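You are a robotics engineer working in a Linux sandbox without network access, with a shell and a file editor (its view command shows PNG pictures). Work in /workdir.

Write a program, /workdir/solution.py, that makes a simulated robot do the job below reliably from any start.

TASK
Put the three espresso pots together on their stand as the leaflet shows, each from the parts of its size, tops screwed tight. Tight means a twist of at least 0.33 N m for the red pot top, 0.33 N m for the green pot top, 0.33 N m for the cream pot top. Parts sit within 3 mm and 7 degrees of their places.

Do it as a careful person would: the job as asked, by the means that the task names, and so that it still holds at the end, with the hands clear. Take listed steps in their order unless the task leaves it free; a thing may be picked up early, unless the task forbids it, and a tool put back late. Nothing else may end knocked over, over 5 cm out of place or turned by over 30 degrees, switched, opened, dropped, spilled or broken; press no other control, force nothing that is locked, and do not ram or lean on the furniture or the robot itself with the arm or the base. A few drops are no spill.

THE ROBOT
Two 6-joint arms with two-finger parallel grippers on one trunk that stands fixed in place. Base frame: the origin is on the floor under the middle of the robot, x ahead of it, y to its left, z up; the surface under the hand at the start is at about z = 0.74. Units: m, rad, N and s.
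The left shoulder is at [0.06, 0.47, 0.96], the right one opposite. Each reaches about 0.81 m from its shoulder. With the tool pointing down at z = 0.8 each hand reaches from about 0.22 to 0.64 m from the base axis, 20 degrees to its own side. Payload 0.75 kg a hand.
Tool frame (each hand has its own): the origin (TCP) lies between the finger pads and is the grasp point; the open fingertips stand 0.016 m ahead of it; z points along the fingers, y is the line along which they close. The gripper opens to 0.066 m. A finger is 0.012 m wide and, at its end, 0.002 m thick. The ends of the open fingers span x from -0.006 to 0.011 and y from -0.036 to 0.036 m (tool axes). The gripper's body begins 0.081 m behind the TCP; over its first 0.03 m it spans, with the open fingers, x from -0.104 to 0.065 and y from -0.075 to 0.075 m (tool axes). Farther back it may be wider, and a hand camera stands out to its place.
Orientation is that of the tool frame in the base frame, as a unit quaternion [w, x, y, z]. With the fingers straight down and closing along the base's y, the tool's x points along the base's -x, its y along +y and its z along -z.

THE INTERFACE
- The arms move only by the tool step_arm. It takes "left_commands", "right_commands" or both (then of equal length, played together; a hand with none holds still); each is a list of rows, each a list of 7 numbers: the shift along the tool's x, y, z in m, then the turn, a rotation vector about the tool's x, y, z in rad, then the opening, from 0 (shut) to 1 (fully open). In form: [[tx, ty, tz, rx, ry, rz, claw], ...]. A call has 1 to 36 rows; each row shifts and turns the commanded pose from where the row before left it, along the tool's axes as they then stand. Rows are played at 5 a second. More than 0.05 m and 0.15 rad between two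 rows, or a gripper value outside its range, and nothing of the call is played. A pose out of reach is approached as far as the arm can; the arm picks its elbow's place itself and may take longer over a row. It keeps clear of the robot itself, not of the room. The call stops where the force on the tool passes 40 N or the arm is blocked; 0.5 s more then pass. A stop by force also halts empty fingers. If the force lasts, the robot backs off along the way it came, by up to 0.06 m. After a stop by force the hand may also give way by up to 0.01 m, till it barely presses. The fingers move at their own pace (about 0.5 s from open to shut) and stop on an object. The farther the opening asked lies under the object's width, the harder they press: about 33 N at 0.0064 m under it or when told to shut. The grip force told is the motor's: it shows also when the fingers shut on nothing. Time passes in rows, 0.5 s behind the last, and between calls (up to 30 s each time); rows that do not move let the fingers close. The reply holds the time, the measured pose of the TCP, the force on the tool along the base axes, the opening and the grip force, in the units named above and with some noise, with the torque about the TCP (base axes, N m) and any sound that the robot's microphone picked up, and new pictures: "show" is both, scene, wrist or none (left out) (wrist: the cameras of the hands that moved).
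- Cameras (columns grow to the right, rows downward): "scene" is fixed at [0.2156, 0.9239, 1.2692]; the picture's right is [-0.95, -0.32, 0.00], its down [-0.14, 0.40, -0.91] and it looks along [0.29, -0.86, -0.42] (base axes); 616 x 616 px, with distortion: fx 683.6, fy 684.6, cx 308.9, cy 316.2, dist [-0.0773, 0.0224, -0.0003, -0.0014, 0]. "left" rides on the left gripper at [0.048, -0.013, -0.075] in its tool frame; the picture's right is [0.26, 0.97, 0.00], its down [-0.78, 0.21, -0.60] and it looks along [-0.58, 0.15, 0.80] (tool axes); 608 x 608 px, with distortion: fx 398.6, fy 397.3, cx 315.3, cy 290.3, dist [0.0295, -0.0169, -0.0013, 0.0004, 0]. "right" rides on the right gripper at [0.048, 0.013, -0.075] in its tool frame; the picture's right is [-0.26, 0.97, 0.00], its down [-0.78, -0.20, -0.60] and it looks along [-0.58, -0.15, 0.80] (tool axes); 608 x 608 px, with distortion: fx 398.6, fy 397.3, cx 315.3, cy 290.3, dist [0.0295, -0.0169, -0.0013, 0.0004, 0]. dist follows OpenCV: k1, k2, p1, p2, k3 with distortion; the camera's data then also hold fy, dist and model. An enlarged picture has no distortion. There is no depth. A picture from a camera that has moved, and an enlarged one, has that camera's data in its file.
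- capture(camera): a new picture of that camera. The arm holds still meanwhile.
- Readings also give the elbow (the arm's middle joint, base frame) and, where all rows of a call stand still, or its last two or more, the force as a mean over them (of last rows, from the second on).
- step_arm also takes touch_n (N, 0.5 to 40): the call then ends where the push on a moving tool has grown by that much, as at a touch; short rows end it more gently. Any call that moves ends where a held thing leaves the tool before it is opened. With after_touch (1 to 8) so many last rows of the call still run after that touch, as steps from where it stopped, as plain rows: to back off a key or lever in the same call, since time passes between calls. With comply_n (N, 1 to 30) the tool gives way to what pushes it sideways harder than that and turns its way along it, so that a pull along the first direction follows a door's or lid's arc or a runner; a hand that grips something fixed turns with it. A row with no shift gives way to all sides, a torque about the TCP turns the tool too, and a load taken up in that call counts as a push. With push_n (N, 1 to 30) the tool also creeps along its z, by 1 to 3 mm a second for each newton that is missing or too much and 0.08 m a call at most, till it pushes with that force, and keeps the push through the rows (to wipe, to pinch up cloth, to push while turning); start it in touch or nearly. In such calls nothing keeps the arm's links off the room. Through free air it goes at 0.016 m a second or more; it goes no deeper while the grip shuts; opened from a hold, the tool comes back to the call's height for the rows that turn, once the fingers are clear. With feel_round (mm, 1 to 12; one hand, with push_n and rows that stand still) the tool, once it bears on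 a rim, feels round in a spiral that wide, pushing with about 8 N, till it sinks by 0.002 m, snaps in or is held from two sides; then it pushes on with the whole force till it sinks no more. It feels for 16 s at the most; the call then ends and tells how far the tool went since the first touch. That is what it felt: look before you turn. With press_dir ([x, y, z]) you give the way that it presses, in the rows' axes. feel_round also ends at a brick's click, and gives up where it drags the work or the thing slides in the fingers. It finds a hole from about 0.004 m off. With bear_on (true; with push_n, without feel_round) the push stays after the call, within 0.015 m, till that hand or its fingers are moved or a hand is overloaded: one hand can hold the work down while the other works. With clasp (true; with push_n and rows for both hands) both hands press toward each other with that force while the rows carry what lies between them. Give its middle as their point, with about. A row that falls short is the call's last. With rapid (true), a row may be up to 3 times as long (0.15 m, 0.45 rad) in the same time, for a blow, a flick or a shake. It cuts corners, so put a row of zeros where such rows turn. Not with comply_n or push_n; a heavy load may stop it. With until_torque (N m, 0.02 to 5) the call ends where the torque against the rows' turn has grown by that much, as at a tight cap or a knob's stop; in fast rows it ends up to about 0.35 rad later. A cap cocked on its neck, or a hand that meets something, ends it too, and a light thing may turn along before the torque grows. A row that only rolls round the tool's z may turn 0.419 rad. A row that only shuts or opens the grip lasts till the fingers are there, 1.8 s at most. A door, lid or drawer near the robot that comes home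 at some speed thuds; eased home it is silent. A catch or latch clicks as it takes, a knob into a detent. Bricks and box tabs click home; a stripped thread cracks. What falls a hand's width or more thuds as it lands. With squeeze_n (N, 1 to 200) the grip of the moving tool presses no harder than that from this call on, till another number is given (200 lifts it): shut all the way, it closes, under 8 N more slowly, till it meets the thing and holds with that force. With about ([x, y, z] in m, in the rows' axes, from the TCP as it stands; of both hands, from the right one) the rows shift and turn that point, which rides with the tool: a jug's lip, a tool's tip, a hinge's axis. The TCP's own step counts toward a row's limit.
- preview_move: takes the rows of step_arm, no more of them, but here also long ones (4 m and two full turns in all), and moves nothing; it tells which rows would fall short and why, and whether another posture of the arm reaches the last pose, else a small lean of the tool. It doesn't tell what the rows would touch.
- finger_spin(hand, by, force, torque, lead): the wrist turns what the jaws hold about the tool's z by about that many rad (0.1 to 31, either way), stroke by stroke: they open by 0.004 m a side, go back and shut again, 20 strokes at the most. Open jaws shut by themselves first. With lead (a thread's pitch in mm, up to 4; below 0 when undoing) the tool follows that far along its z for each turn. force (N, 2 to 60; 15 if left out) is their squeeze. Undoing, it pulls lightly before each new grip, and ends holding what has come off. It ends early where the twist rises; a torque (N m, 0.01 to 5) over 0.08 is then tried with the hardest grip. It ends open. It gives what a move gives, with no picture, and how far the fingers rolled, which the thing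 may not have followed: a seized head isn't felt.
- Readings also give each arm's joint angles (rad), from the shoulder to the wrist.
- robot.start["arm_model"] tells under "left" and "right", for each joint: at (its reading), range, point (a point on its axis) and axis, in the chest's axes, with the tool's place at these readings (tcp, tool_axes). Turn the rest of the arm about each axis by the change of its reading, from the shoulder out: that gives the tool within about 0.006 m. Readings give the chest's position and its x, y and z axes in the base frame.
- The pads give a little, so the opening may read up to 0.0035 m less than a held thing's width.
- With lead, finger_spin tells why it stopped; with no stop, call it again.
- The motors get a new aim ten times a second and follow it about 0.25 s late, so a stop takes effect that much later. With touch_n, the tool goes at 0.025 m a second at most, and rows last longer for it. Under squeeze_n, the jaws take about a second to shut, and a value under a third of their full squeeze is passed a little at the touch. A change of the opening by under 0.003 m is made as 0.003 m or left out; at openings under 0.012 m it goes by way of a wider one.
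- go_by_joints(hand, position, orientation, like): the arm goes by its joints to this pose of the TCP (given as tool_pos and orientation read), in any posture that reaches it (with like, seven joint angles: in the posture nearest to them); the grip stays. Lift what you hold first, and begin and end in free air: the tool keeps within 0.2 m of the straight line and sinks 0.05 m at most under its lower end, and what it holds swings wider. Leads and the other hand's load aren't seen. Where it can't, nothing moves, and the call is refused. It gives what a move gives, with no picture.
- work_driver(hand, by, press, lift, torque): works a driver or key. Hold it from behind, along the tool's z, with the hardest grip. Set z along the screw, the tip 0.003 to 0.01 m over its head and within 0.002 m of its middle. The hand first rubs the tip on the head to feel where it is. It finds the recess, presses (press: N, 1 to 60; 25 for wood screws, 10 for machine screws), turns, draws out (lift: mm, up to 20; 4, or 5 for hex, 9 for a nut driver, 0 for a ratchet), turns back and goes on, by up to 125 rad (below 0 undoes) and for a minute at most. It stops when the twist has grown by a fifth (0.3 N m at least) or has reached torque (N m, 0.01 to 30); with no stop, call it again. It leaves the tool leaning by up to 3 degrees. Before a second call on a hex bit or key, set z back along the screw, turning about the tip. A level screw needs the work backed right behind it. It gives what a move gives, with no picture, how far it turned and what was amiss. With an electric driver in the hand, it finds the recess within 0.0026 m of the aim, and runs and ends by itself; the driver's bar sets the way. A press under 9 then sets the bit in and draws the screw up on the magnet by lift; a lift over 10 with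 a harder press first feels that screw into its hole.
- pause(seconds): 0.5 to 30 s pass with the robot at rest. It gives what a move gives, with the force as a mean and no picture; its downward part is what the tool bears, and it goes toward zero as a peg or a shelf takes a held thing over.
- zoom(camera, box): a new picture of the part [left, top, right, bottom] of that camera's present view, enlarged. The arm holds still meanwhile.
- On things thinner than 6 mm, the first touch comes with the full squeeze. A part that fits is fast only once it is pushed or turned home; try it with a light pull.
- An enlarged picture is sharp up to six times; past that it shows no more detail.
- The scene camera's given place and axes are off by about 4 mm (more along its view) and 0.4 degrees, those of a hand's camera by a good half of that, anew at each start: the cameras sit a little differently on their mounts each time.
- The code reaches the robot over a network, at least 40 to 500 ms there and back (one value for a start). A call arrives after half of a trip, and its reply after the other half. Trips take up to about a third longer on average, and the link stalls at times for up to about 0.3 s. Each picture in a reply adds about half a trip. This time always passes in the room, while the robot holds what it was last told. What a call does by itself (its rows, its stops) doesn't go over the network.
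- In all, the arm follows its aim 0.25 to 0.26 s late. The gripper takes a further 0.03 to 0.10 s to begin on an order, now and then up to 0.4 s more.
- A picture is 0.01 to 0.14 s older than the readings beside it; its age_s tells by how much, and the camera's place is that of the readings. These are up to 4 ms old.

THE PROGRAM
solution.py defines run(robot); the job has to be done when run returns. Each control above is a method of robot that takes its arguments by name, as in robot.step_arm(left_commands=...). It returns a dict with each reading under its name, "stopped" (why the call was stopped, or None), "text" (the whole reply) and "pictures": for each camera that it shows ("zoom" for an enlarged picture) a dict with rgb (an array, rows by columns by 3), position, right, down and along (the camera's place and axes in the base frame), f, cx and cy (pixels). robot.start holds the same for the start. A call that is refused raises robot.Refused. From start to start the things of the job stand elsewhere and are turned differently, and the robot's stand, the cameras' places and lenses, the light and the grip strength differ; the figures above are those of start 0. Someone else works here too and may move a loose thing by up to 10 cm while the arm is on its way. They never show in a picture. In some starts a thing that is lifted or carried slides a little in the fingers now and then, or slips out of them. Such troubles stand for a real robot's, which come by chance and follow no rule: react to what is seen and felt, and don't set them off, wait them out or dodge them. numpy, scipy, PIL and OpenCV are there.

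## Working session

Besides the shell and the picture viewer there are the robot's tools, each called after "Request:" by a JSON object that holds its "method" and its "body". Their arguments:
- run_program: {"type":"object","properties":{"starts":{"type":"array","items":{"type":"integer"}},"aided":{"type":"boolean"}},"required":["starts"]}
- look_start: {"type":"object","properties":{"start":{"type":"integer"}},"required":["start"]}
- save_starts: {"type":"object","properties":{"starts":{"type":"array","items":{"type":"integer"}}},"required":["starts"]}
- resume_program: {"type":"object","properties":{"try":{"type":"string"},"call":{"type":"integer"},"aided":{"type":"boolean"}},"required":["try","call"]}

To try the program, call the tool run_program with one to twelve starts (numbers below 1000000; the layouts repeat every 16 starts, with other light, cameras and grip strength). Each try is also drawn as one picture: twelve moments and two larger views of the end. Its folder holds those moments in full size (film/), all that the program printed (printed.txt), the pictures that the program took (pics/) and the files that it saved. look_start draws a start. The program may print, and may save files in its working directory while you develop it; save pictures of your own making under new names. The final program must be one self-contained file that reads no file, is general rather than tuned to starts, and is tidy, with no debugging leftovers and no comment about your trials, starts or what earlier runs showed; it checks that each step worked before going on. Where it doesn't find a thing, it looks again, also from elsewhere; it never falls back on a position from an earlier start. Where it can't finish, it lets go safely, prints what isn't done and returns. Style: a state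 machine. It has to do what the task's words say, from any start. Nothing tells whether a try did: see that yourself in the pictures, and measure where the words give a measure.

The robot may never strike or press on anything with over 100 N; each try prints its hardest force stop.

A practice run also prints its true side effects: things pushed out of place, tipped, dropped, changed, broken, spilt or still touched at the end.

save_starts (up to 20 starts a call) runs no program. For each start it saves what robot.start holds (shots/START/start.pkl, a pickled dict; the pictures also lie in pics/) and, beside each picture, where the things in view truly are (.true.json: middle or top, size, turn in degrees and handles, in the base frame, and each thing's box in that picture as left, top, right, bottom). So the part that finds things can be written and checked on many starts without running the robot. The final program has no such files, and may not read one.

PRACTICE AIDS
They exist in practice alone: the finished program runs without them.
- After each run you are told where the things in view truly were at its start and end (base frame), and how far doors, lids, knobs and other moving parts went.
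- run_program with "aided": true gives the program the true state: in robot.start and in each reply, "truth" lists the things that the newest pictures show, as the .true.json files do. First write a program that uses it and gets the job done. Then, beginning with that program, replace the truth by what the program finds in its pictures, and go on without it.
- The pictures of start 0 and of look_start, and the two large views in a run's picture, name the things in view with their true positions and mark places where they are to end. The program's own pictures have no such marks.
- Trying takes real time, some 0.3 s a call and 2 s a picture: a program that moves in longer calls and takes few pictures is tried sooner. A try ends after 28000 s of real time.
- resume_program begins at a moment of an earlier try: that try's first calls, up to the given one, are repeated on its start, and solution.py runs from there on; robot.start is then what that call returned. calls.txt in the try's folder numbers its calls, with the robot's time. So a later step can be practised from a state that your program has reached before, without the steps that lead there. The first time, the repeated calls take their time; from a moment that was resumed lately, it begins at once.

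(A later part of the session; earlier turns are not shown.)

```bash
cd /workdir; cat src/45_search.py src/50_hand.py
```

```text
# ---------------------------------------------------------------- searching the table

class Plan:
    """A view redrawn as seen from straight above, where every level circle is a circle again.

    Its clutter tells how much there is round each point of edges that run in all directions.
    """

    SIZE, STEP = 512, 1.25 * MM
    WAVES = 2 * np.pi * (np.fft.fftfreq(SIZE, STEP)[None] + 1j * np.fft.fftfreq(SIZE, STEP)[:, None])
    WAVE_NUMBERS = np.linspace(0, np.abs(WAVES).max(), 2000)
    WAVE_INDEX = np.searchsorted(WAVE_NUMBERS, np.abs(WAVES[:, :SIZE // 2 + 1]) * 0.9999)

    def __init__(self, view, middle=None):
        self.eye = view.eye
        if middle is None:
            middle = view.eye + view.pose[:3, 2] * 0.85 * (TABLE - view.eye[2]) / view.pose[2, 2]
        self.corner = np.array(middle[:2]) - self.STEP * self.SIZE / 2
        x, y = np.meshgrid(*(self.corner[:, None] + self.STEP * np.arange(self.SIZE)))
        pixels = view.project(np.stack([x, y, 0 * x + TABLE], -1))
        picture = view.sample(pixels)
        self.shown = cv2.erode(view.shows(pixels).astype(np.uint8), np.ones((5, 5)))
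        slope = cv2.Sobel(picture, -1, 1, 0) + 1j * cv2.Sobel(picture, -1, 0, 1)
        field = (slope ** 2).mean(2) * self.shown
        contrast = np.sqrt(np.abs(field)) + 1e-6
        faint = 4 * np.median(contrast[self.shown > 0]) + 8 if self.shown.any() else 1
        edges = (field / contrast ** 2 * np.tanh(contrast / faint)).astype(np.complex64)
        blur = np.exp(-0.5 * (0.8 * MM * np.abs(self.WAVES)) ** 2 - 2j * np.angle(self.WAVES))
        self.spectrum = fft.rfft2(-fft.ifft2(fft.fft2(edges) * blur).real.astype(np.float32))
        total, real, imaginary = (cv2.GaussianBlur(layer.copy(), (0, 0), 11 * MM / self.STEP)
                                  for layer in (np.abs(edges), edges.real, edges.imag))
        self.clutter = total - np.hypot(real, imaginary)

    def onto(self, area, picture, height):
        """A picture in this plan's pixels, carried over to the area's grid for things at a height."""
        gain = (self.eye[2] - TABLE) / (self.eye[2] - height)
        start = (self.eye[:2] + (area.corner - self.eye[:2]) * gain - self.corner) / self.STEP
        matrix = np.c_[np.eye(2) * gain * area.STEP / self.STEP, start]
        return cv2.warpAffine(picture, matrix, area.size, flags=cv2.INTER_LINEAR | cv2.WARP_INVERSE_MAP)

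    def circles(self, area, radius, height):
        """How well a level circle is seen round each point of the area, from 0 to 1."""
        radius = radius * (self.eye[2] - TABLE) / (self.eye[2] - height)
        ring = special.jv(2, self.WAVE_NUMBERS * radius).astype(np.float32)[self.WAVE_INDEX]
        return self.onto(area, fft.irfft2(self.spectrum * ring), height)


class Area:
    """A grid on a part of the table."""

    STEP = 1.5 * MM

    def __init__(self, low, high):
        self.corner = np.array(low[:2], float)
        self.size = tuple(((high[:2] - self.corner) / self.STEP).astype(int).tolist())

    def clear(self, score, parts):
        """Wipes out the score where these parts are."""
        for part in parts:
            place = (apply(part.pose, part.middle)[:2] - self.corner) / self.STEP
            cv2.circle(score, place.astype(int).tolist(), int((part.shape.radius + 8 * MM) / self.STEP), 0, -1)
        return score

    def peaks(self, score, count, apart=15 * MM):
        """The places of the highest peaks, each with its index into the score."""
        width = 2 * int(apart / self.STEP) + 1
        rows, columns = np.nonzero((score == cv2.dilate(score, np.ones((width, width)))) & (score > 0.02))
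        order = np.argsort(-score[rows, columns])[:count]
        return [(self.corner + self.STEP * np.array([c, r]), (r, c)) for r, c in zip(rows[order], columns[order])]


def find_stand(view, middle):
    """The fit of the stand, searched by its three rings round a point of the table; None if it isn't seen."""
    plan, area = Plan(view, middle), Area(middle - 0.3, middle + 0.3)
    rings = [sum(plan.circles(area, ring.radius - inset, TABLE + Stand.DECK + Ring.TOP - MM) for inset in (0, Ring.WALL))
             for ring in Stand.RINGS]
    rings = [cv2.GaussianBlur(np.maximum(ring, 0) ** 0.5, (0, 0), 1.0) for ring in rings]
    yaws = np.arange(0, 360, 2) * DEG
    best, best_yaw = np.zeros((2,) + rings[0].shape, np.float32)
    for yaw in yaws:
        seats = Stand.SEATS[:, :2] @ turn(Z, yaw)[:2, :2].T / area.STEP
        score = sum(cv2.warpAffine(ring, np.c_[np.eye(2), -seat], area.size) for ring, seat in zip(rings, seats))
        best_yaw[score > best] = yaw
        best = np.maximum(best, score)
    fits = [Fit(Stand(), shift(*place, TABLE) @ turn(Z, best_yaw[index]), [0.01, 0.01, 0.003, 0.005, 0.005, 0.05], [view],
                np.array([6, 5, 4, 3, 3]) * MM) for place, index in area.peaks(best, 4, 5 * MM)]
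    return max((fit for fit in fits if fit.support > 0.3), key=lambda fit: fit.support, default=None)


def best_views(part, pose, views, count):
    """The views that show most of the part, from the nearest."""
    points = apply(pose, part.shape.rings[:60:5, :3])
    shown = [view.shows(view.project(points)).mean() for view in views]
    worth = [share ** 2 * view.scale(pose[:3, 3]) * unit(view.eye - pose[:3, 3])[2] for share, view in zip(shown, views)]
    return [views[k] for k in np.argsort(worth)[::-1][:count] if shown[k] > 0.25]


def spun(part, pose, view, reach, hiders=()):
    """The pose slid, and turned about the part's axis, to where the view shows the part best."""
    spins = np.arange(-2, 2) * np.pi / 20 if part.shape.faceted[1] else [0]
    return max((slid(part.shape, pose @ turn(Z, spin), [view], reach, hiders) for spin in spins), key=lambda s: s[1])[0]


def loose_fit(part, poses, view, reach, hiders):
    """The best fit of a part within reach of any of these poses."""
    return surest(Fit(part.shape, spun(part, pose, view, reach, hiders), [0.005, 0.005, 0.004, 0.08, 0.08, 0.3], [view],
                      FINE, hiders) for pose in poses)


def toppled_finds(part, middle, view, reach, hiders=(), turns=36):
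    """Poses and merits, the best first, of a part that lies on the table where the view shows a point."""
    finds, ray = [], middle - view.eye
    for resting in part.restings():
        place = view.eye + ray * (TABLE + apply(resting, part.middle)[Z] - view.eye[Z]) / ray[Z]
        poses = shift(*place[:2], TABLE + MM) @ turn(Z, np.arange(turns) * 2 * np.pi / turns) @ resting
        finds += [slid(part.shape, pose, [view], reach, hiders) for pose in poses]
    finds = [(pose, merit * (1 + part.likeness(part.colours(pose, view)))) for pose, merit in finds]
    return sorted(finds, key=lambda find: -find[1])


def toppled_fit(part, middle, view, hiders):
    """The best fit of a part that lies on its side round a point."""
    poses = [pose for reach in (8, 14, 24) for pose, _ in toppled_finds(part, middle, view, reach * MM, hiders)[:12]]
    fit = loose_fit(part, poses, view, 4 * MM, hiders)
    for _ in range(2):
        pivot = shift(*apply(fit.pose, part.middle))
        closer = 0.03 * (view.eye - pivot[:3, 3])
        moves = [turn(axis, angle) for axis in (X, Y, Z) for angle in (-0.09, 0.09)] + [shift(*closer), shift(*-closer)]
        fit = surest([fit, loose_fit(part, pivot @ np.array(moves) @ inverse(pivot) @ fit.pose, view, 4 * MM, hiders)])
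    return fit


def tumbled_fit(part, place, levels, view, reach, hiders):
    """The best fit of a part that rests at any slant on one of these levels, round a place."""
    poses = [shift(*place, level - part.lowest(slant)) @ slant for level in levels for slant in part.slants()]
    finds = sorted((slid(part.shape, pose, [view], reach) for pose in poses), key=lambda find: -find[1])
    return loose_fit(part, [pose for pose, _ in finds[:8]], view, 4 * MM, hiders)


def judged(part, pose, views, hiders=(), reach=7 * MM):
    """The part's pose near this one, and by how much the views bear it out more than a find needs."""
    views = best_views(part, pose, views, 3)
    fits = [Fit(part.shape, spun(part, pose, view, reach, hiders), [0.006, 0.006, 0.004, 0.08, 0.08, 0.3], [view],
                np.array([4, 3, 2, 1.5]) * MM, hiders) for view in views]
    if not fits:
        return pose, -1.0
    likeness = part.likeness([colour for fit, view in zip(fits, views) for colour in part.colours(fit.pose, view)])
    hits = np.array([fit.support * (fit.count + 10) for fit in fits])
    support = hits.sum() / (sum(fit.count for fit in fits) + 10 * len(fits))
    return fits[hits.argmax()].pose, support * likeness - part.LEAST - 0.07 * lying(pose)


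def leant(part, pose, angle=12 * DEG):
    """The pose tipped each way about the part's rim, as when it stands on the edge of a board."""
    pivots = pose @ shift(z=part.shape.rims[0][1] * MM) @ turn(Z, np.arange(6) * np.pi / 3)
    return pivots @ turn(Y, angle) @ inverse(pivots) @ pose


def near(parts, pose, distance=0.12):
    return [part for part in parts if length(part.pose[:2, 3] - pose[:2, 3]) < distance]


class Search:
    """A search for parts in some views of an area."""

    def __init__(self, views, area):
        self.views, self.area, self.plans = views, area, [Plan(view) for view in views]

    def pooled(self, scores, height):
        shown = sum(plan.onto(self.area, plan.shown, height) for plan in self.plans)
        return np.sqrt(sum(np.maximum(score, 0) ** 2 for score in scores) / (1 + shown))

    def judge(self, part, poses, known):
        return sorted((judged(part, pose, self.views, near(known, pose)) for pose in poses), key=lambda find: -find[1])

    def standing(self, part, known):
        """Finds at the places where the part's rims seem to show."""
        rims = [(radius * MM * (0.97 if part.shape.is_faceted(z * MM) else 1), z * MM) for radius, z, *_ in part.shape.rims[:2]]
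        levels = TABLE + np.array(part.LIFTS) * MM
        scores = np.array([self.pooled((sum(plan.circles(self.area, radius, level + z) for radius, z in rims)
                                        for plan in self.plans), level + rims[0][1]) for level in levels])
        score = self.area.clear(scores.max(0), [other for other in known if not part.nests(other)])
        finds = self.judge(part, [shift(*place, levels[scores[:, row, column].argmax()])
                                  for place, (row, column) in self.area.peaks(score, 16)], known)
        doubtful = [pose for pose, merit in finds[:2] if part.shape.faceted[1] and -0.15 < merit and finds[0][1] < 0.25]
        return finds + [find for pose in doubtful for find in self.judge(part, leant(part, pose), known)]

    def toppled(self, part, known):
        """Finds of the part, not upright, at the places where something is unaccounted for."""
        level, leads = TABLE + 20 * MM, []
        score = self.area.clear(self.pooled((plan.onto(self.area, plan.clutter, level) for plan in self.plans), level), known)
        for place, _ in self.area.peaks(score, 16, 20 * MM) if part.TOPPLED else ():
            views = best_views(part, shift(*place, TABLE), self.views, 2)
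            firsts = [toppled_finds(part, np.r_[place, level], view, 20 * MM, turns=24)[0] for view in views]
            leads += [(merit, apply(pose, part.middle), view) for (pose, merit), view in zip(firsts, views)]
        leads = sorted(leads, key=lambda lead: -lead[0])[:10]
        return self.judge(part, [toppled_fit(part, middle, view, near(known, shift(*middle))).pose for _, middle, view in leads], known)

    def tumbled(self, part, known):
        """Finds of the part at any slant, also on and against other things, round where it was lost."""
        finds = []
        for offset in sorted(itertools.product((-0.055, 0, 0.055), repeat=2), key=length) if part.lost_at is not None else ():
            place = part.lost_at[:2] + offset
            hosts = near(known, shift(*place), 75 * MM)
            tops = {round(host.rim(host.pose)[Z] / 0.02) * 0.02 - 5 * MM for host in hosts}
            levels = [BOARD] + sorted(top for top in tops if top > BOARD + 15 * MM)[-2:]
            for view in best_views(part, shift(*place, levels[-1]), self.views, 2):
                pose, merit = judged(part, tumbled_fit(part, place, levels, view, 30 * MM, hosts).pose, self.views, hosts)
                if all(part.overlies(pose, other) for other in known if part.clashes(pose, other)):
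                    finds.append((pose, merit))
            if any(merit > 0.15 for _, merit in finds):
                break
        return finds

    def find(self, wanted, known):
        """Gives a pose to each wanted part that is seen, the surest first."""
        wanted, known = list(wanted), list(known)
        for method in (self.standing, self.toppled, self.tumbled):
            finds = [(merit, part, pose) for part in wanted for pose, merit in method(part, known)]
            for merit, part, pose in sorted(finds, key=lambda find: -find[0]):
                free = method == self.tumbled or not any(part.clashes(pose, other) for other in known)
                if merit > 0 and part in wanted and free:
                    part.pose = part.oriented(part.levelled(pose), best_views(part, pose, self.views, 3))
                    wanted.remove(part)
                    known.append(part)


def find_leaflet(views, stand):
    """The leaflet's pose behind the stand; None if it isn't seen."""
    poses = shift(0.71, stand[1, 3], TABLE) @ turn(Z, np.arange(-20, 21, 4) * DEG)
    start = max((slid(Leaflet(), pose, views, 0.13) for pose in poses), key=lambda s: s[1])[0]
    fit = Fit(Leaflet(), start, [0.02, 0.02, 0.002, 0.005, 0.005, 0.1], views, np.array([10, 7, 5, 3, 2]) * MM)
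    return fit.pose if fit.support > 0.42 else None


def redness(view, points):
    """How red the view is at those of the points that it shows."""
    pixels = view.project(points)
    colours = view.sample(pixels)[view.shows(pixels)] + 1
    return np.log(colours[:, 0] / colours[:, 1])


def bare_spots(views):
    """Places on the bare table, which is greener than the boards on it; the easiest to reach first."""
    places = np.array(sorted(itertools.product(np.arange(0.31, 0.66, 0.02), np.arange(-0.5, 0.51, 0.02), [TABLE]),
                             key=lambda place: abs(place[Y]) + 0.5 * abs(place[X] - 0.4)))
    limits = {hand: 0.08 + np.percentile(np.hstack([redness(view, places) for view in views if view.hand is hand]), 15)
              for hand in {view.hand for view in views}}
    patch = np.vstack([ring_edge(radius * MM, 0, count=radius)[:, :3] for radius in (6, 14, 22, 30, 38, 46)])
    found = []
    for place in places:
        steepest = sorted(views, key=lambda view: length(view.eye[:2] - place[:2]))[:6]
        greens = [redness(view, place + patch) < limits[view.hand] for view in steepest]
        shares = [green.mean() for green in greens if len(green) > 0.9 * len(patch)]
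        found += [shift(*place)] if shares and min(shares) > 0.97 else []
    return found


# ---------------------------------------------------------------- close looks

def examined(part, view, hiders=()):
    """The best fit of a loose part round where it is thought to be."""
    fits = [loose_fit(part, [shift(z=rise * MM) @ part.pose for rise in (0, -5, 5, 10)], view, 14 * MM, hiders)]
    if lying(part.pose) and part.TOPPLED:
        fits.append(toppled_fit(part, apply(part.pose, part.middle), view, hiders))
    elif fits[0].support < 0.7:
        fits.append(loose_fit(part, leant(part, part.levelled(fits[0].pose)), view, 14 * MM, hiders))
    return surest(fits)


def held_fit(part, view, tool):
    """The best fit of a part in the fingers, where it may have slid, swung or tipped."""
    shape, axes = part.held_shape, tool[:3, :3]
    fit = surest(Fit(shape, part.pose, part.PLAY, [view], reaches, axes=axes) for reaches in (FINE[2:], np.r_[3 * MM, FINE]))
    upward, count = part.pose[:3, Z] @ axes, fit.count
    pads = tool @ shift(*Fingers.TIP) @ shift(z=-part.bite) @ turn(Y, np.arctan2(upward[X], upward[Z]))

    def worth(fit):
        return fit.support * min(1, fit.count / (0.9 * count + 1))

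    def best(poses):
        return max((Fit(shape, pose, [0.002, 0.001, 0.002, 0.1, 0.1, 0.1], [view], FINE[1:], axes=axes) for pose in poses), key=worth)

    if fit.support < part.CLEAR:
        moves = [shift(x * MM) @ turn(Y, swing * DEG) @ turn(X, tip * DEG)
                 for x, swing, tip in itertools.product((-3, 0, 3), range(-30, 31, 10), part.TIPS)]
        finds = sorted((slid(shape, pose, [view], 8 * MM, axes=axes) for pose in pads @ np.array(moves) @ inverse(pads) @ part.pose),
                       key=lambda find: -find[1])
        others = [fit, best(pose for pose, _ in finds[:12])]
        moves = [nudged(np.eye(4), way * step) for step in np.diag([0.002, 0.001, 0.002, 0.05, 0.05, 0.1]) for way in (-2, -1, 1, 2)]
        for other in others[:]:
            for _ in range(3):
                better = best(pads @ np.array(moves) @ inverse(pads) @ other.pose)
                if worth(better) < worth(other) + 0.02:
                    break
                others.append(other := better)
        other = max(others, key=worth)
        fit = other if worth(other) > max(fit.support + 0.03, part.CLEAR - 0.2) else fit
    if not part.shape.faceted[1]:
        fit.pose = fit.pose @ turn(Z, -yaw_of(inverse(part.pose) @ fit.pose))
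    return fit


def seat_fit(seat, view, hiders, reach=4 * MM):
    """The fit of something that stands firm and level, and is known to a few millimetres. It may have been turned."""
    fits = []
    for spin in np.arange(-3, 3) * np.pi / 30 if seat.shape.faceted[1] else [0]:
        pose = seat.pose @ turn(Z, spin)
        fits += [Fit(seat.shape, pose, [0.005, 0.005, 0.0005, 0.002, 0.002, 0.05], [view], FINE[1:], hiders, start)
                 for start in (pose, slid(seat.shape, pose, [view], reach, hiders)[0])]
    return surest(fits)


def ranged_fit(part, view, hiders):
    """The fit of a level part whose distance is told by its size in the picture, more than by its known height."""
    ray = unit(part.rim(part.pose) - view.eye)
    return surest(Fit(part.shape, part.pose, [0.003, 0.003, 0.0015, 0.002, 0.002, 0.02], [view], FINE[2:], hiders,
                      shift(*ray * farther * MM) @ part.pose) for farther in (-3, -1.5, 0, 1.5, 3))


def flat_fit(part, view, hiders):
    """The fit of a part that is known to a few millimetres, in a view too flat to tell its distance."""
    ray = unit(apply(part.pose, part.middle) - view.eye)
    across = unit(np.cross(ray, [0, 0, 1]))
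    axes = np.c_[across, np.cross(ray, across), ray]
    return surest(Fit(part.shape, part.pose, [0.003, 0.003, 0.001, 0.02, 0.02, 0.02], [view], FINE, hiders, start, axes)
                  for start in (part.pose, slid(part.shape, part.pose, [view], 5 * MM, hiders, axes)[0]))


def placed_fit(part, view, hiders):
    """The fit of a part that was put in its place: level, unless it clearly rides on an edge or lies astray."""
    level = seat_fit(Body(part.shape, spun(part, part.pose, view, 3 * MM, hiders)), view, hiders)
    starts = [level.pose] + [spun(part, pose, view, (4 + lift / 2) * MM, hiders) for lift, tilt in part.ASKEW
                             for pose in leant(part, shift(z=lift * MM) @ part.pose, tilt * DEG)]
    free = surest(Fit(part.shape, start, [0.004, 0.004, 0.002, 0.06, 0.06, 0.2], [view], FINE[1:], hiders) for start in starts)
    fit = level if level.support > 0.88 * free.support else free
    astray = examined(part, view, hiders) if fit.support < part.CLEAR else fit
    return astray if astray.support > fit.support + 0.08 else fit


# ---------------------------------------------------------------- an arm with its camera

class Hand(Arm):
    """An arm that looks with its camera."""

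    def __init__(self, robot, side):
        super().__init__(robot, side)
        self.lens = robot.start["pictures"][side]
        self.sightings, self.parked, self.balance = [], False, np.ones(3)
        self.load, self.load_pose = None, None

    def look(self, at=None, radius=None):
        """A new view; enlarged to this radius round a point, if one is given."""
        camera = self.pose() @ self.mount
        if at is None:
            picture = self.robot.capture(camera=self.side)["pictures"][self.side]
        else:
            whole = View(self.lens, camera)
            half = int(np.clip(radius * whole.scale(at), 60, whole.size.min() // 2))
            column, row = np.clip(whole.project(at), half, whole.size - half).astype(int).tolist()
            box = [column - half, row - half, column + half, row + half]
            picture = self.robot.zoom(camera=self.side, box=box)["pictures"]["zoom"]
        return self.view_of(picture)

    def view_of(self, picture):
        view = View(picture, self.pose() @ self.mount)
        view.hand, view.joints, view.balance = self, self.q.copy(), self.balance
        view.cover([apply(self.pose(), hull) for hull in Fingers(self.opening).hulls()])
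        return view

    def points(self):
        """Points of the fingers and of what they hold, in the tool frame."""
        held = [apply(self.load_pose, self.load.points())] if self.load else []
        return np.vstack([Fingers(self.claw * FULL_OPENING if self.claw else self.opening).points()] + held)

    def find_mount(self, picture):
        """Corrects the camera's place on the gripper, and its colour cast, by how it sees the fingers."""
        fingers, view = Fingers(self.opening), View(picture, self.mount)
        start = slid(fingers, np.eye(4), [view], 12 * MM)[0]
        fit = Fit(fingers, np.eye(4), [4 * MM] * 3 + [0.003] * 3, [view],
                  np.array([5, 4, 3, 2, 1, 0.6]) * MM, start=start)
        if fit.support > 0.6:
            self.mount = inverse(fit.pose) @ self.mount
        pixels = view.rgb[self.view_of(picture).covered > 0].astype(float)
        grey = pixels[pixels.sum(1) <= np.percentile(pixels.sum(1), 75)].mean(0)
        self.balance = Fingers.COLOUR * grey[1] / grey

    def facing(self, target, distance, orientation):
        """The tool pose in this orientation that has the target between the fingertips in the picture."""
        eye = self.mount[:3, 3]
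        pose = orientation.copy()
        pose[:3, 3] = target - orientation[:3, :3] @ (eye + distance * unit(Fingers.TIP + [6 * MM, 0, 0] - eye))
        return pose

    def heading_to(self, point):
        return np.arctan2(point[1] - self.shoulder[1], point[0] - self.shoulder[0])


class Calibration:
    """The errors of both arms, and the stand's place, from sightings of the stand."""

    OFFSETS = [12, 12, 12, 40, 40, 40]
    FLEX = [10] * 6
    BASE = [10, 5, 2, 3, 3, 1]
    MOUNT = [0.5, 0.3, 0.4, 1.5, 2, 1]
    SPREAD = np.array([OFFSETS, FLEX, BASE, MOUNT]) * 1e-3
    USUAL_FLEX = np.array([0, -5, -8, -6, 4, 0]) * 1e-3

    def __init__(self, hands, stand):
        self.hands, self.stand, self.first = hands, stand, stand
        self.mounts = [hand.mount for hand in hands]
        self.values = np.zeros(3 + 24 * len(hands))

    def add(self, view, fit):
        """Notes where the stand was relative to the camera, and how sure that is."""
        axes = np.kron(np.eye(2), view.pose[:3, :3])
        doubt = np.linalg.inv(fit.information + np.eye(6)) + np.diag([0.4 * MM] * 3 + [0.0015] * 3) ** 2
        weight = np.linalg.cholesky(np.linalg.inv(axes.T @ doubt @ axes)).T
        view.hand.sightings.append((view.joints, inverse(view.pose) @ fit.pose, weight))

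    def adopt(self, values):
        self.values = values
        self.stand = nudged(self.first, np.array([values[0], values[1], 0, 0, 0, values[2] * 4]) * 0.03)
        for hand, mount, own in zip(self.hands, self.mounts, values[3:].reshape(-1, 4, 6) * self.SPREAD):
            hand.offsets, hand.flex = own[0], own[1] + self.USUAL_FLEX
            hand.base = nudged(shift(*hand.shoulder), own[2]) @ shift(*-hand.shoulder)
            hand.mount = nudged(np.eye(4), own[3]) @ mount

    def misses(self, values):
        self.adopt(values)
        found = [values]
        for hand in self.hands:
            if hand.sightings:
                joints, seen, weights = map(np.array, zip(*hand.sightings))
                expected = inverse(hand.pose(joints) @ hand.mount) @ self.stand
                twist = Rotation.from_matrix(seen[:, :3, :3] @ np.swapaxes(expected[:, :3, :3], 1, 2)).as_rotvec()
                found.append((weights @ np.c_[seen[:, :3, 3] - expected[:, :3, 3], twist][..., None]).ravel())
        return np.concatenate(found)

    def solve(self):
        values = self.values
        for width in (100, 5, 3, 3):
            misses = self.misses(values)
            slope = np.stack([self.misses(values + step) - misses for step in np.eye(len(values)) * 1e-5], 1) / 1e-5
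            weights = np.where(np.arange(len(misses)) < len(values), 1, 1 / (1 + (misses / width) ** 2))
            values = values - np.linalg.solve(slope.T @ (slope * weights[:, None]), slope.T @ (weights * misses))
        self.adopt(values)
```

```bash
cd /workdir; cat src/60_plan.py
```

```text
# ---------------------------------------------------------------- planning

Transfer = namedtuple("Transfer", "cost hand grasp place final")
Strokes = namedtuple("Strokes", "cost hand heading lean half")


def box_points(*spans):
    """Points on the faces of a box given in mm."""
    axes = [np.linspace(low, high, int((high - low) / 28) + 2) for low, high in spans]
    return np.array([point for point in itertools.product(*axes) if any(map(tuple.__contains__, spans, point))]) * MM


class Room:
    """Where everything is, and how well a hand can work there."""

    WALL, RACK, TALLEST, DETOUR = 0.88, 0.53, TABLE + 85 * MM, 1.8
    BODY = np.vstack([box_points((-24, 30), (-76, 76), (-104, -72)), box_points((45, 65), (-26, 26), (-92, -67)),
                      box_points((-110, -45), (-30, 30), (-142, -92)), box_points((-38, 36), (-38, 38), (-220, -125))])

    def __init__(self):
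        self.stand, self.seats, self.leaflet, self.bare, self.left_end = None, [], None, [], 0.58
        self.parts = {(kind, size): kind(size) for kind in STEPS + (Cup,) for size in range(3)}

    def known(self, *without):
        return [part for part in self.parts.values() if part.pose is not None and part not in without]

    def pot(self, size):
        """The parts of a pot that are in their places, from the bottom up."""
        return [self.parts[kind, size] for kind in STEPS if self.parts[kind, size].placed]

    def suspect(self, size):
        """The uppermost part of a pot, if it may have been disturbed."""
        return next((part for part in self.pot(size)[-1:] if part.suspect), None)

    def on_pot(self, part):
        """Whether a loose part lies on top of its pot."""
        return (part.pose is not None and part.lowest(part.pose) > TABLE + 30 * MM
                and length((part.rim(part.pose) - self.seats[part.size].pose[:3, 3])[:2]) < 45 * MM)

    def set_stand(self, pose):
        self.stand = pose
        self.seats = [Body(ring, pose @ shift(*seat)) for ring, seat in zip(Stand.RINGS, Stand.SEATS)]

    def seat_of(self, part):
        return self.parts[part.RESTS_ON, part.size] if part.RESTS_ON else self.seats[part.size]

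    def place_of(self, part):
        """Where a part belongs: upright, on the axis of what takes it."""
        seat = self.seat_of(part)
        return shift(*apply(seat.pose, [0, 0, seat.shape.height])) @ shift(z=part.level) @ turn(Z, yaw_of(seat.pose))

    def clearance(self, points, without=()):
        """The least distance from each set of points to the wall, the rack beside the table, the leaflet and the parts."""
        least = np.minimum(self.WALL - points[..., X], np.maximum(self.left_end - points[..., Y], self.RACK - points[..., X])).min(-1)
        if self.leaflet is not None:
            x, y, z = np.moveaxis(apply(inverse(self.leaflet @ Leaflet.FACE), points), -1, 0)
            least = np.minimum(least, np.max([-x, np.abs(y) - Leaflet.HALF_WIDTH, z - Leaflet.HEIGHT], 0).min(-1))
        for part in self.known(*without):
            close = (length(points - part.pose[:3, 3]) < 0.14).any(-1)
            if close.any():
                least[close] = np.minimum(least[close], part.distance(points[close]).min(-1))
        return least

    def hand_clearance(self, poses, opening, touched=(), floor=BOARD):
        """The clearance of a hand at each pose. The fingers may be near the touched parts and the floor."""
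        fingers, body = apply(poses, Fingers(opening).points()), apply(poses, self.BODY)
        least = np.min([self.clearance(fingers, touched) + 3 * MM, self.clearance(body), body[..., Z].min(-1) - BOARD], 0)
        return np.where(fingers[..., Z].min(-1) < floor, -1, least)

    def effort(self, hand, poses, opening, touched=(), floor=BOARD):
        """How awkward each pose is for a hand: stretched, near a joint's end, or near things. Infinite if impossible."""
        q = hand.joints(np.stack([poses, shift(z=30 * MM) @ poses]))
        margin, cost = hand.margin(q).min(0), np.full(len(poses), np.inf)
        able = margin > -0.01
        if able.any():
            gap = self.hand_clearance(poses[able], opening, touched, floor)
            cost[able] = (3 * np.maximum(1.3 - q[0, able, 2], 0) ** 2 + np.interp(margin[able], (-0.01, 0.04, 0.25), (5, 0.42, 0))
                          + 0.03 * length(q[0, able, 3::2]) + 0.02 * length((q[0, able] - hand.q)[:, 3::2])
                          + np.interp(gap / MM, (-2, 4, 16), (8, 0.75, 0), left=np.inf))
        return cost

    def taking(self, hand, part, pose, grasps):
        """The effort of each grasp (in the part's frame) of a part at a pose."""
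        touched = [part] + [other for other in self.pot(part.size) if length(other.pose[:2, 3] - pose[:2, 3]) < 20 * MM]
        poses, floor = pose @ grasps, min(part.lowest(pose) - 2 * MM, BOARD + 8 * MM)
        return self.effort(hand, poses, part.width + 14 * MM, touched, floor) + 0.2 * part.unease(poses, 0.15, 0.3)

    def snags(self, part, poses):
        """The cost of the fingertips running into a part's pot, as they close at each tool pose."""
        ends = apply(poses, np.vstack([Fingers(part.width + gap * MM).ends() for gap in (0, 4, 9, 14)]))
        depths = [other.shape.depths(apply(inverse(other.pose), ends)).max(-1) for other in self.pot(part.size)]
        return np.interp(np.max(depths, 0) / MM, (-1.5, 3.5), (0, 3)) if depths and self.on_pot(part) else 0

    def putting(self, hand, part, place, grasp, spins):
        """The least effort of bringing a part, held by a grasp, to a place, and the place turned accordingly."""
        places = place @ turn(Z, spins)
        cost = self.taking(hand, part, place, turn(Z, spins) @ grasp)
        return cost.min(), places[cost.argmin()]

    def transfer(self, hand, part, pose, place, final, spins):
        """The easiest way for a hand to take a part from a pose to a place."""
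        best, weight = Transfer(np.inf, hand, None, None, final), 1.5 if final else 1
        for pitch in sorted(part.PITCHES, key=abs):
            awkward = part.AWKWARD * pitch ** 2 + 0.2 * max(-pitch, 0)
            for grasps in part.grasps(pitch) if awkward < best.cost else ():
                cost = awkward + self.taking(hand, part, pose, grasps) + self.snags(part, pose @ grasps)
                if cost.min() < best.cost:
                    further, turned = self.putting(hand, part, place, grasps[cost.argmin()], spins)
                    if cost.min() + weight * further < best.cost:
                        best = Transfer(cost.min() + weight * further, hand, grasps[cost.argmin()], turned, final)
        return best

    def spots(self, part):
        """Free places, on the stand's deck or the bare table, at which a part can be set down on its way."""
        rings = np.array([ring.radius for ring in Stand.RINGS])
        found = [self.stand @ shift(*spot) for spot in Stand.SPOTS
                 if not lying(part.pose) and (length(Stand.SEATS - spot) - rings).min() > part.shape.radius + 2 * MM]
        found = [pose for pose in found if not near(self.known(part), pose, 60 * MM)]
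        for pose in self.bare:
            if len(found) < 8 and all(length(pose[:2, 3] - other[:2, 3]) > 0.07 for other in found):
                found += [] if near(self.known(part), pose, 0.11) else [pose]
        return found

    def route(self, hands, part):
        """The next transfer of a part: to its place; or to a spot, for a new grip or a look at what lies under it."""
        place = self.place_of(part)
        best = min((self.transfer(hand, part, part.pose, place, True, part.SPINS) for hand in hands), key=lambda way: way.cost)
        best, spots = best._replace(cost=best.cost + 20 * bool(self.suspect(part.size))), self.spots(part)
        stops = [(spot, part.SPINS) for spot in spots]
        if lying(part.pose):
            stops += [(spot @ turn(Z, spin) @ resting, [0])
                      for spot in spots[:4] for spin in SPINS[::2] for resting in part.restings()[:1]]
        detour = self.DETOUR + 0.5 * part.TIPPY
        for stop, spins in stops if best.cost > detour + 0.5 else ():
            way = min((self.transfer(hand, part, part.pose, stop, False, spins) for hand in hands), key=lambda way: way.cost)
            for hand in hands if way.cost + detour < best.cost else ():
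                cost = way.cost + detour + self.transfer(hand, part, way.place, place, True, part.SPINS).cost
                best = way._replace(cost=cost) if cost < best.cost else best
        return best

    def strokes(self, hands, top):
        """The easiest way to turn a top with the fingers spread inside its rim."""
        ways = []
        for hand, lean, aside in itertools.product(hands, np.arange(0, 0.9, 0.05), (0, -0.2, 0.2)):
            way = Strokes(0, hand, hand.heading_to(top.pose[:3, 3]) + aside, lean, np.clip(0.2 / (lean + 0.01), 0.42, 0.9))
            cost = self.effort(hand, top.spread(way, np.linspace(-1, 1, 5)), top.span, self.pot(top.size))
            ways.append(way._replace(cost=cost.max() + 0.6 * lean ** 2 + abs(aside)))
        return min(ways, key=lambda way: way.cost)

    def pinch(self, hand, boiler, way, back):
        """The effort and tool pose of the easiest pinch of a boiler's neck, along a way and so far back from its middle."""
        found = []
        for pitch in np.arange(-4, 10) / 10:
            poses = shift(z=5.5 * MM) @ boiler.pose @ boiler.grasps(pitch)[0]
            poses[:, :3, 3] -= back * np.cross(poses[:, :3, Y], [0, 0, 1])
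            cost = self.effort(hand, poses, FULL_OPENING, self.pot(boiler.size))
            cost += (pitch - 0.25 * (back > 0)) ** 2 + 6 * (1 - np.abs(poses[:, :2, Y] @ way))
            found.append((cost.min(), poses[cost.argmin()]))
        return min(found, key=lambda one: one[0])

    def sighting(self, hand, target, distance, heading, lean, twist=np.eye(4)):
        """A free tool pose that faces a target, leant no more than it needs to be; None if there is none."""
        for farther, more in itertools.product((1, 1.3), np.arange(0, 1.15, 0.05)):
            pose = hand.facing(target, distance * farther, tool_down(heading, lean + more) @ twist)
            pose[Y, 3], pose[Z, 3] = min(pose[Y, 3], self.left_end - 0.13), max(pose[Z, 3], TABLE + 0.13)
            if hand.margin(hand.joints(pose)) > 0.1 and self.hand_clearance(pose[None], FULL_OPENING)[0] > 20 * MM:
                return pose
        return None

    def vantage(self, hand, pose, part, thing, hiders=()):
        """A tool pose a little above this one, from which the camera sees much of a thing, for the work on a part."""
        offsets = np.array(list(itertools.product((-50, -25, 0, 25, 50), (-50, -25, 0, 25, 50), (20, 45, 70)))) * MM
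        poses = np.array([shift(*offset) for offset in offsets]) @ pose
        points = np.vstack([hand.points(), self.BODY])
        gaps = np.minimum(*(self.clearance(apply(ends, points), [hand.load]) for ends in (poses, (poses + pose) / 2)))
        able = (hand.margin(hand.joints(poses)) > 0.02) & (gaps > min(gaps.max(), 8 * MM) - MM)
        view, best, most = hand.view_of(hand.lens), shift(z=20 * MM) @ pose, 0
        favours = (1 - 3 * length(offsets)) * 0.6 ** part.unease(poses, 30 * MM, 0.3)
        for tool, favour in zip(poses[able], favours[able]):
            view.pose = tool @ hand.mount
            load = [Body(hand.load.shape, tool @ hand.load_pose)] if hand.load else []
            slant = length(unit(view.eye - apply(thing.pose, [0, 0, thing.shape.height]))[:2])
            pixels = Outline(thing.shape, thing.pose, view, load + list(hiders)).pixels
            worth = np.clip(np.minimum(pixels, view.size - pixels).min(1) / 60, 0, 1).sum() * favour * min(1, 0.5 + slant)
            best, most = (tool, worth) if worth > most else (best, most)
        return best

    def path(self, hand, pose):
        """The lowest joint path to a pose that keeps clear of what is known, and above what may be unknown."""
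        goal, shares = hand.joints(pose), np.linspace(0, 1, 41)[:, None]
        if np.isnan(goal).any():
            raise Trouble(f"a pose is out of the {hand.side} arm's reach")
        line = hand.q + (goal - hand.q) * np.clip(1.4 * shares - 0.2, 0, 1)
        hump = np.clip(4 * np.minimum(shares, 1 - shares), 0, 1)
        points, best, least = np.vstack([hand.points(), self.BODY]), None, np.inf
        for lift, fold in sorted(itertools.product((0, 0.05, 0.1, 0.15, 0.2, 0.3, 0.4, 0.55, 0.7), (0, 0.25, 0.5)), key=sum):
            path = np.clip(line + hump * [0, -lift - fold / 2, fold, 0, -fold / 2, 0], *JOINT_RANGE)
            poses = hand.pose(path)
            swept, tools = apply(poses, points), poses[:, :3, 3]
            gaps = np.stack([self.clearance(swept, [hand.load]), swept[..., Z].min(-1) - self.TALLEST])
            wanted = np.minimum(*(gaps[:, [end]] - 2 * MM + 0.3 * length(tools - tools[end]) for end in (0, -1)))
            lack = (np.minimum(wanted, (15 if hand.load else 35) * MM) - gaps).max()
            best, least = (path, lack) if lack < least else (best, least)
            if least <= 0:
                break
        return np.vstack([hand.q, best])
```

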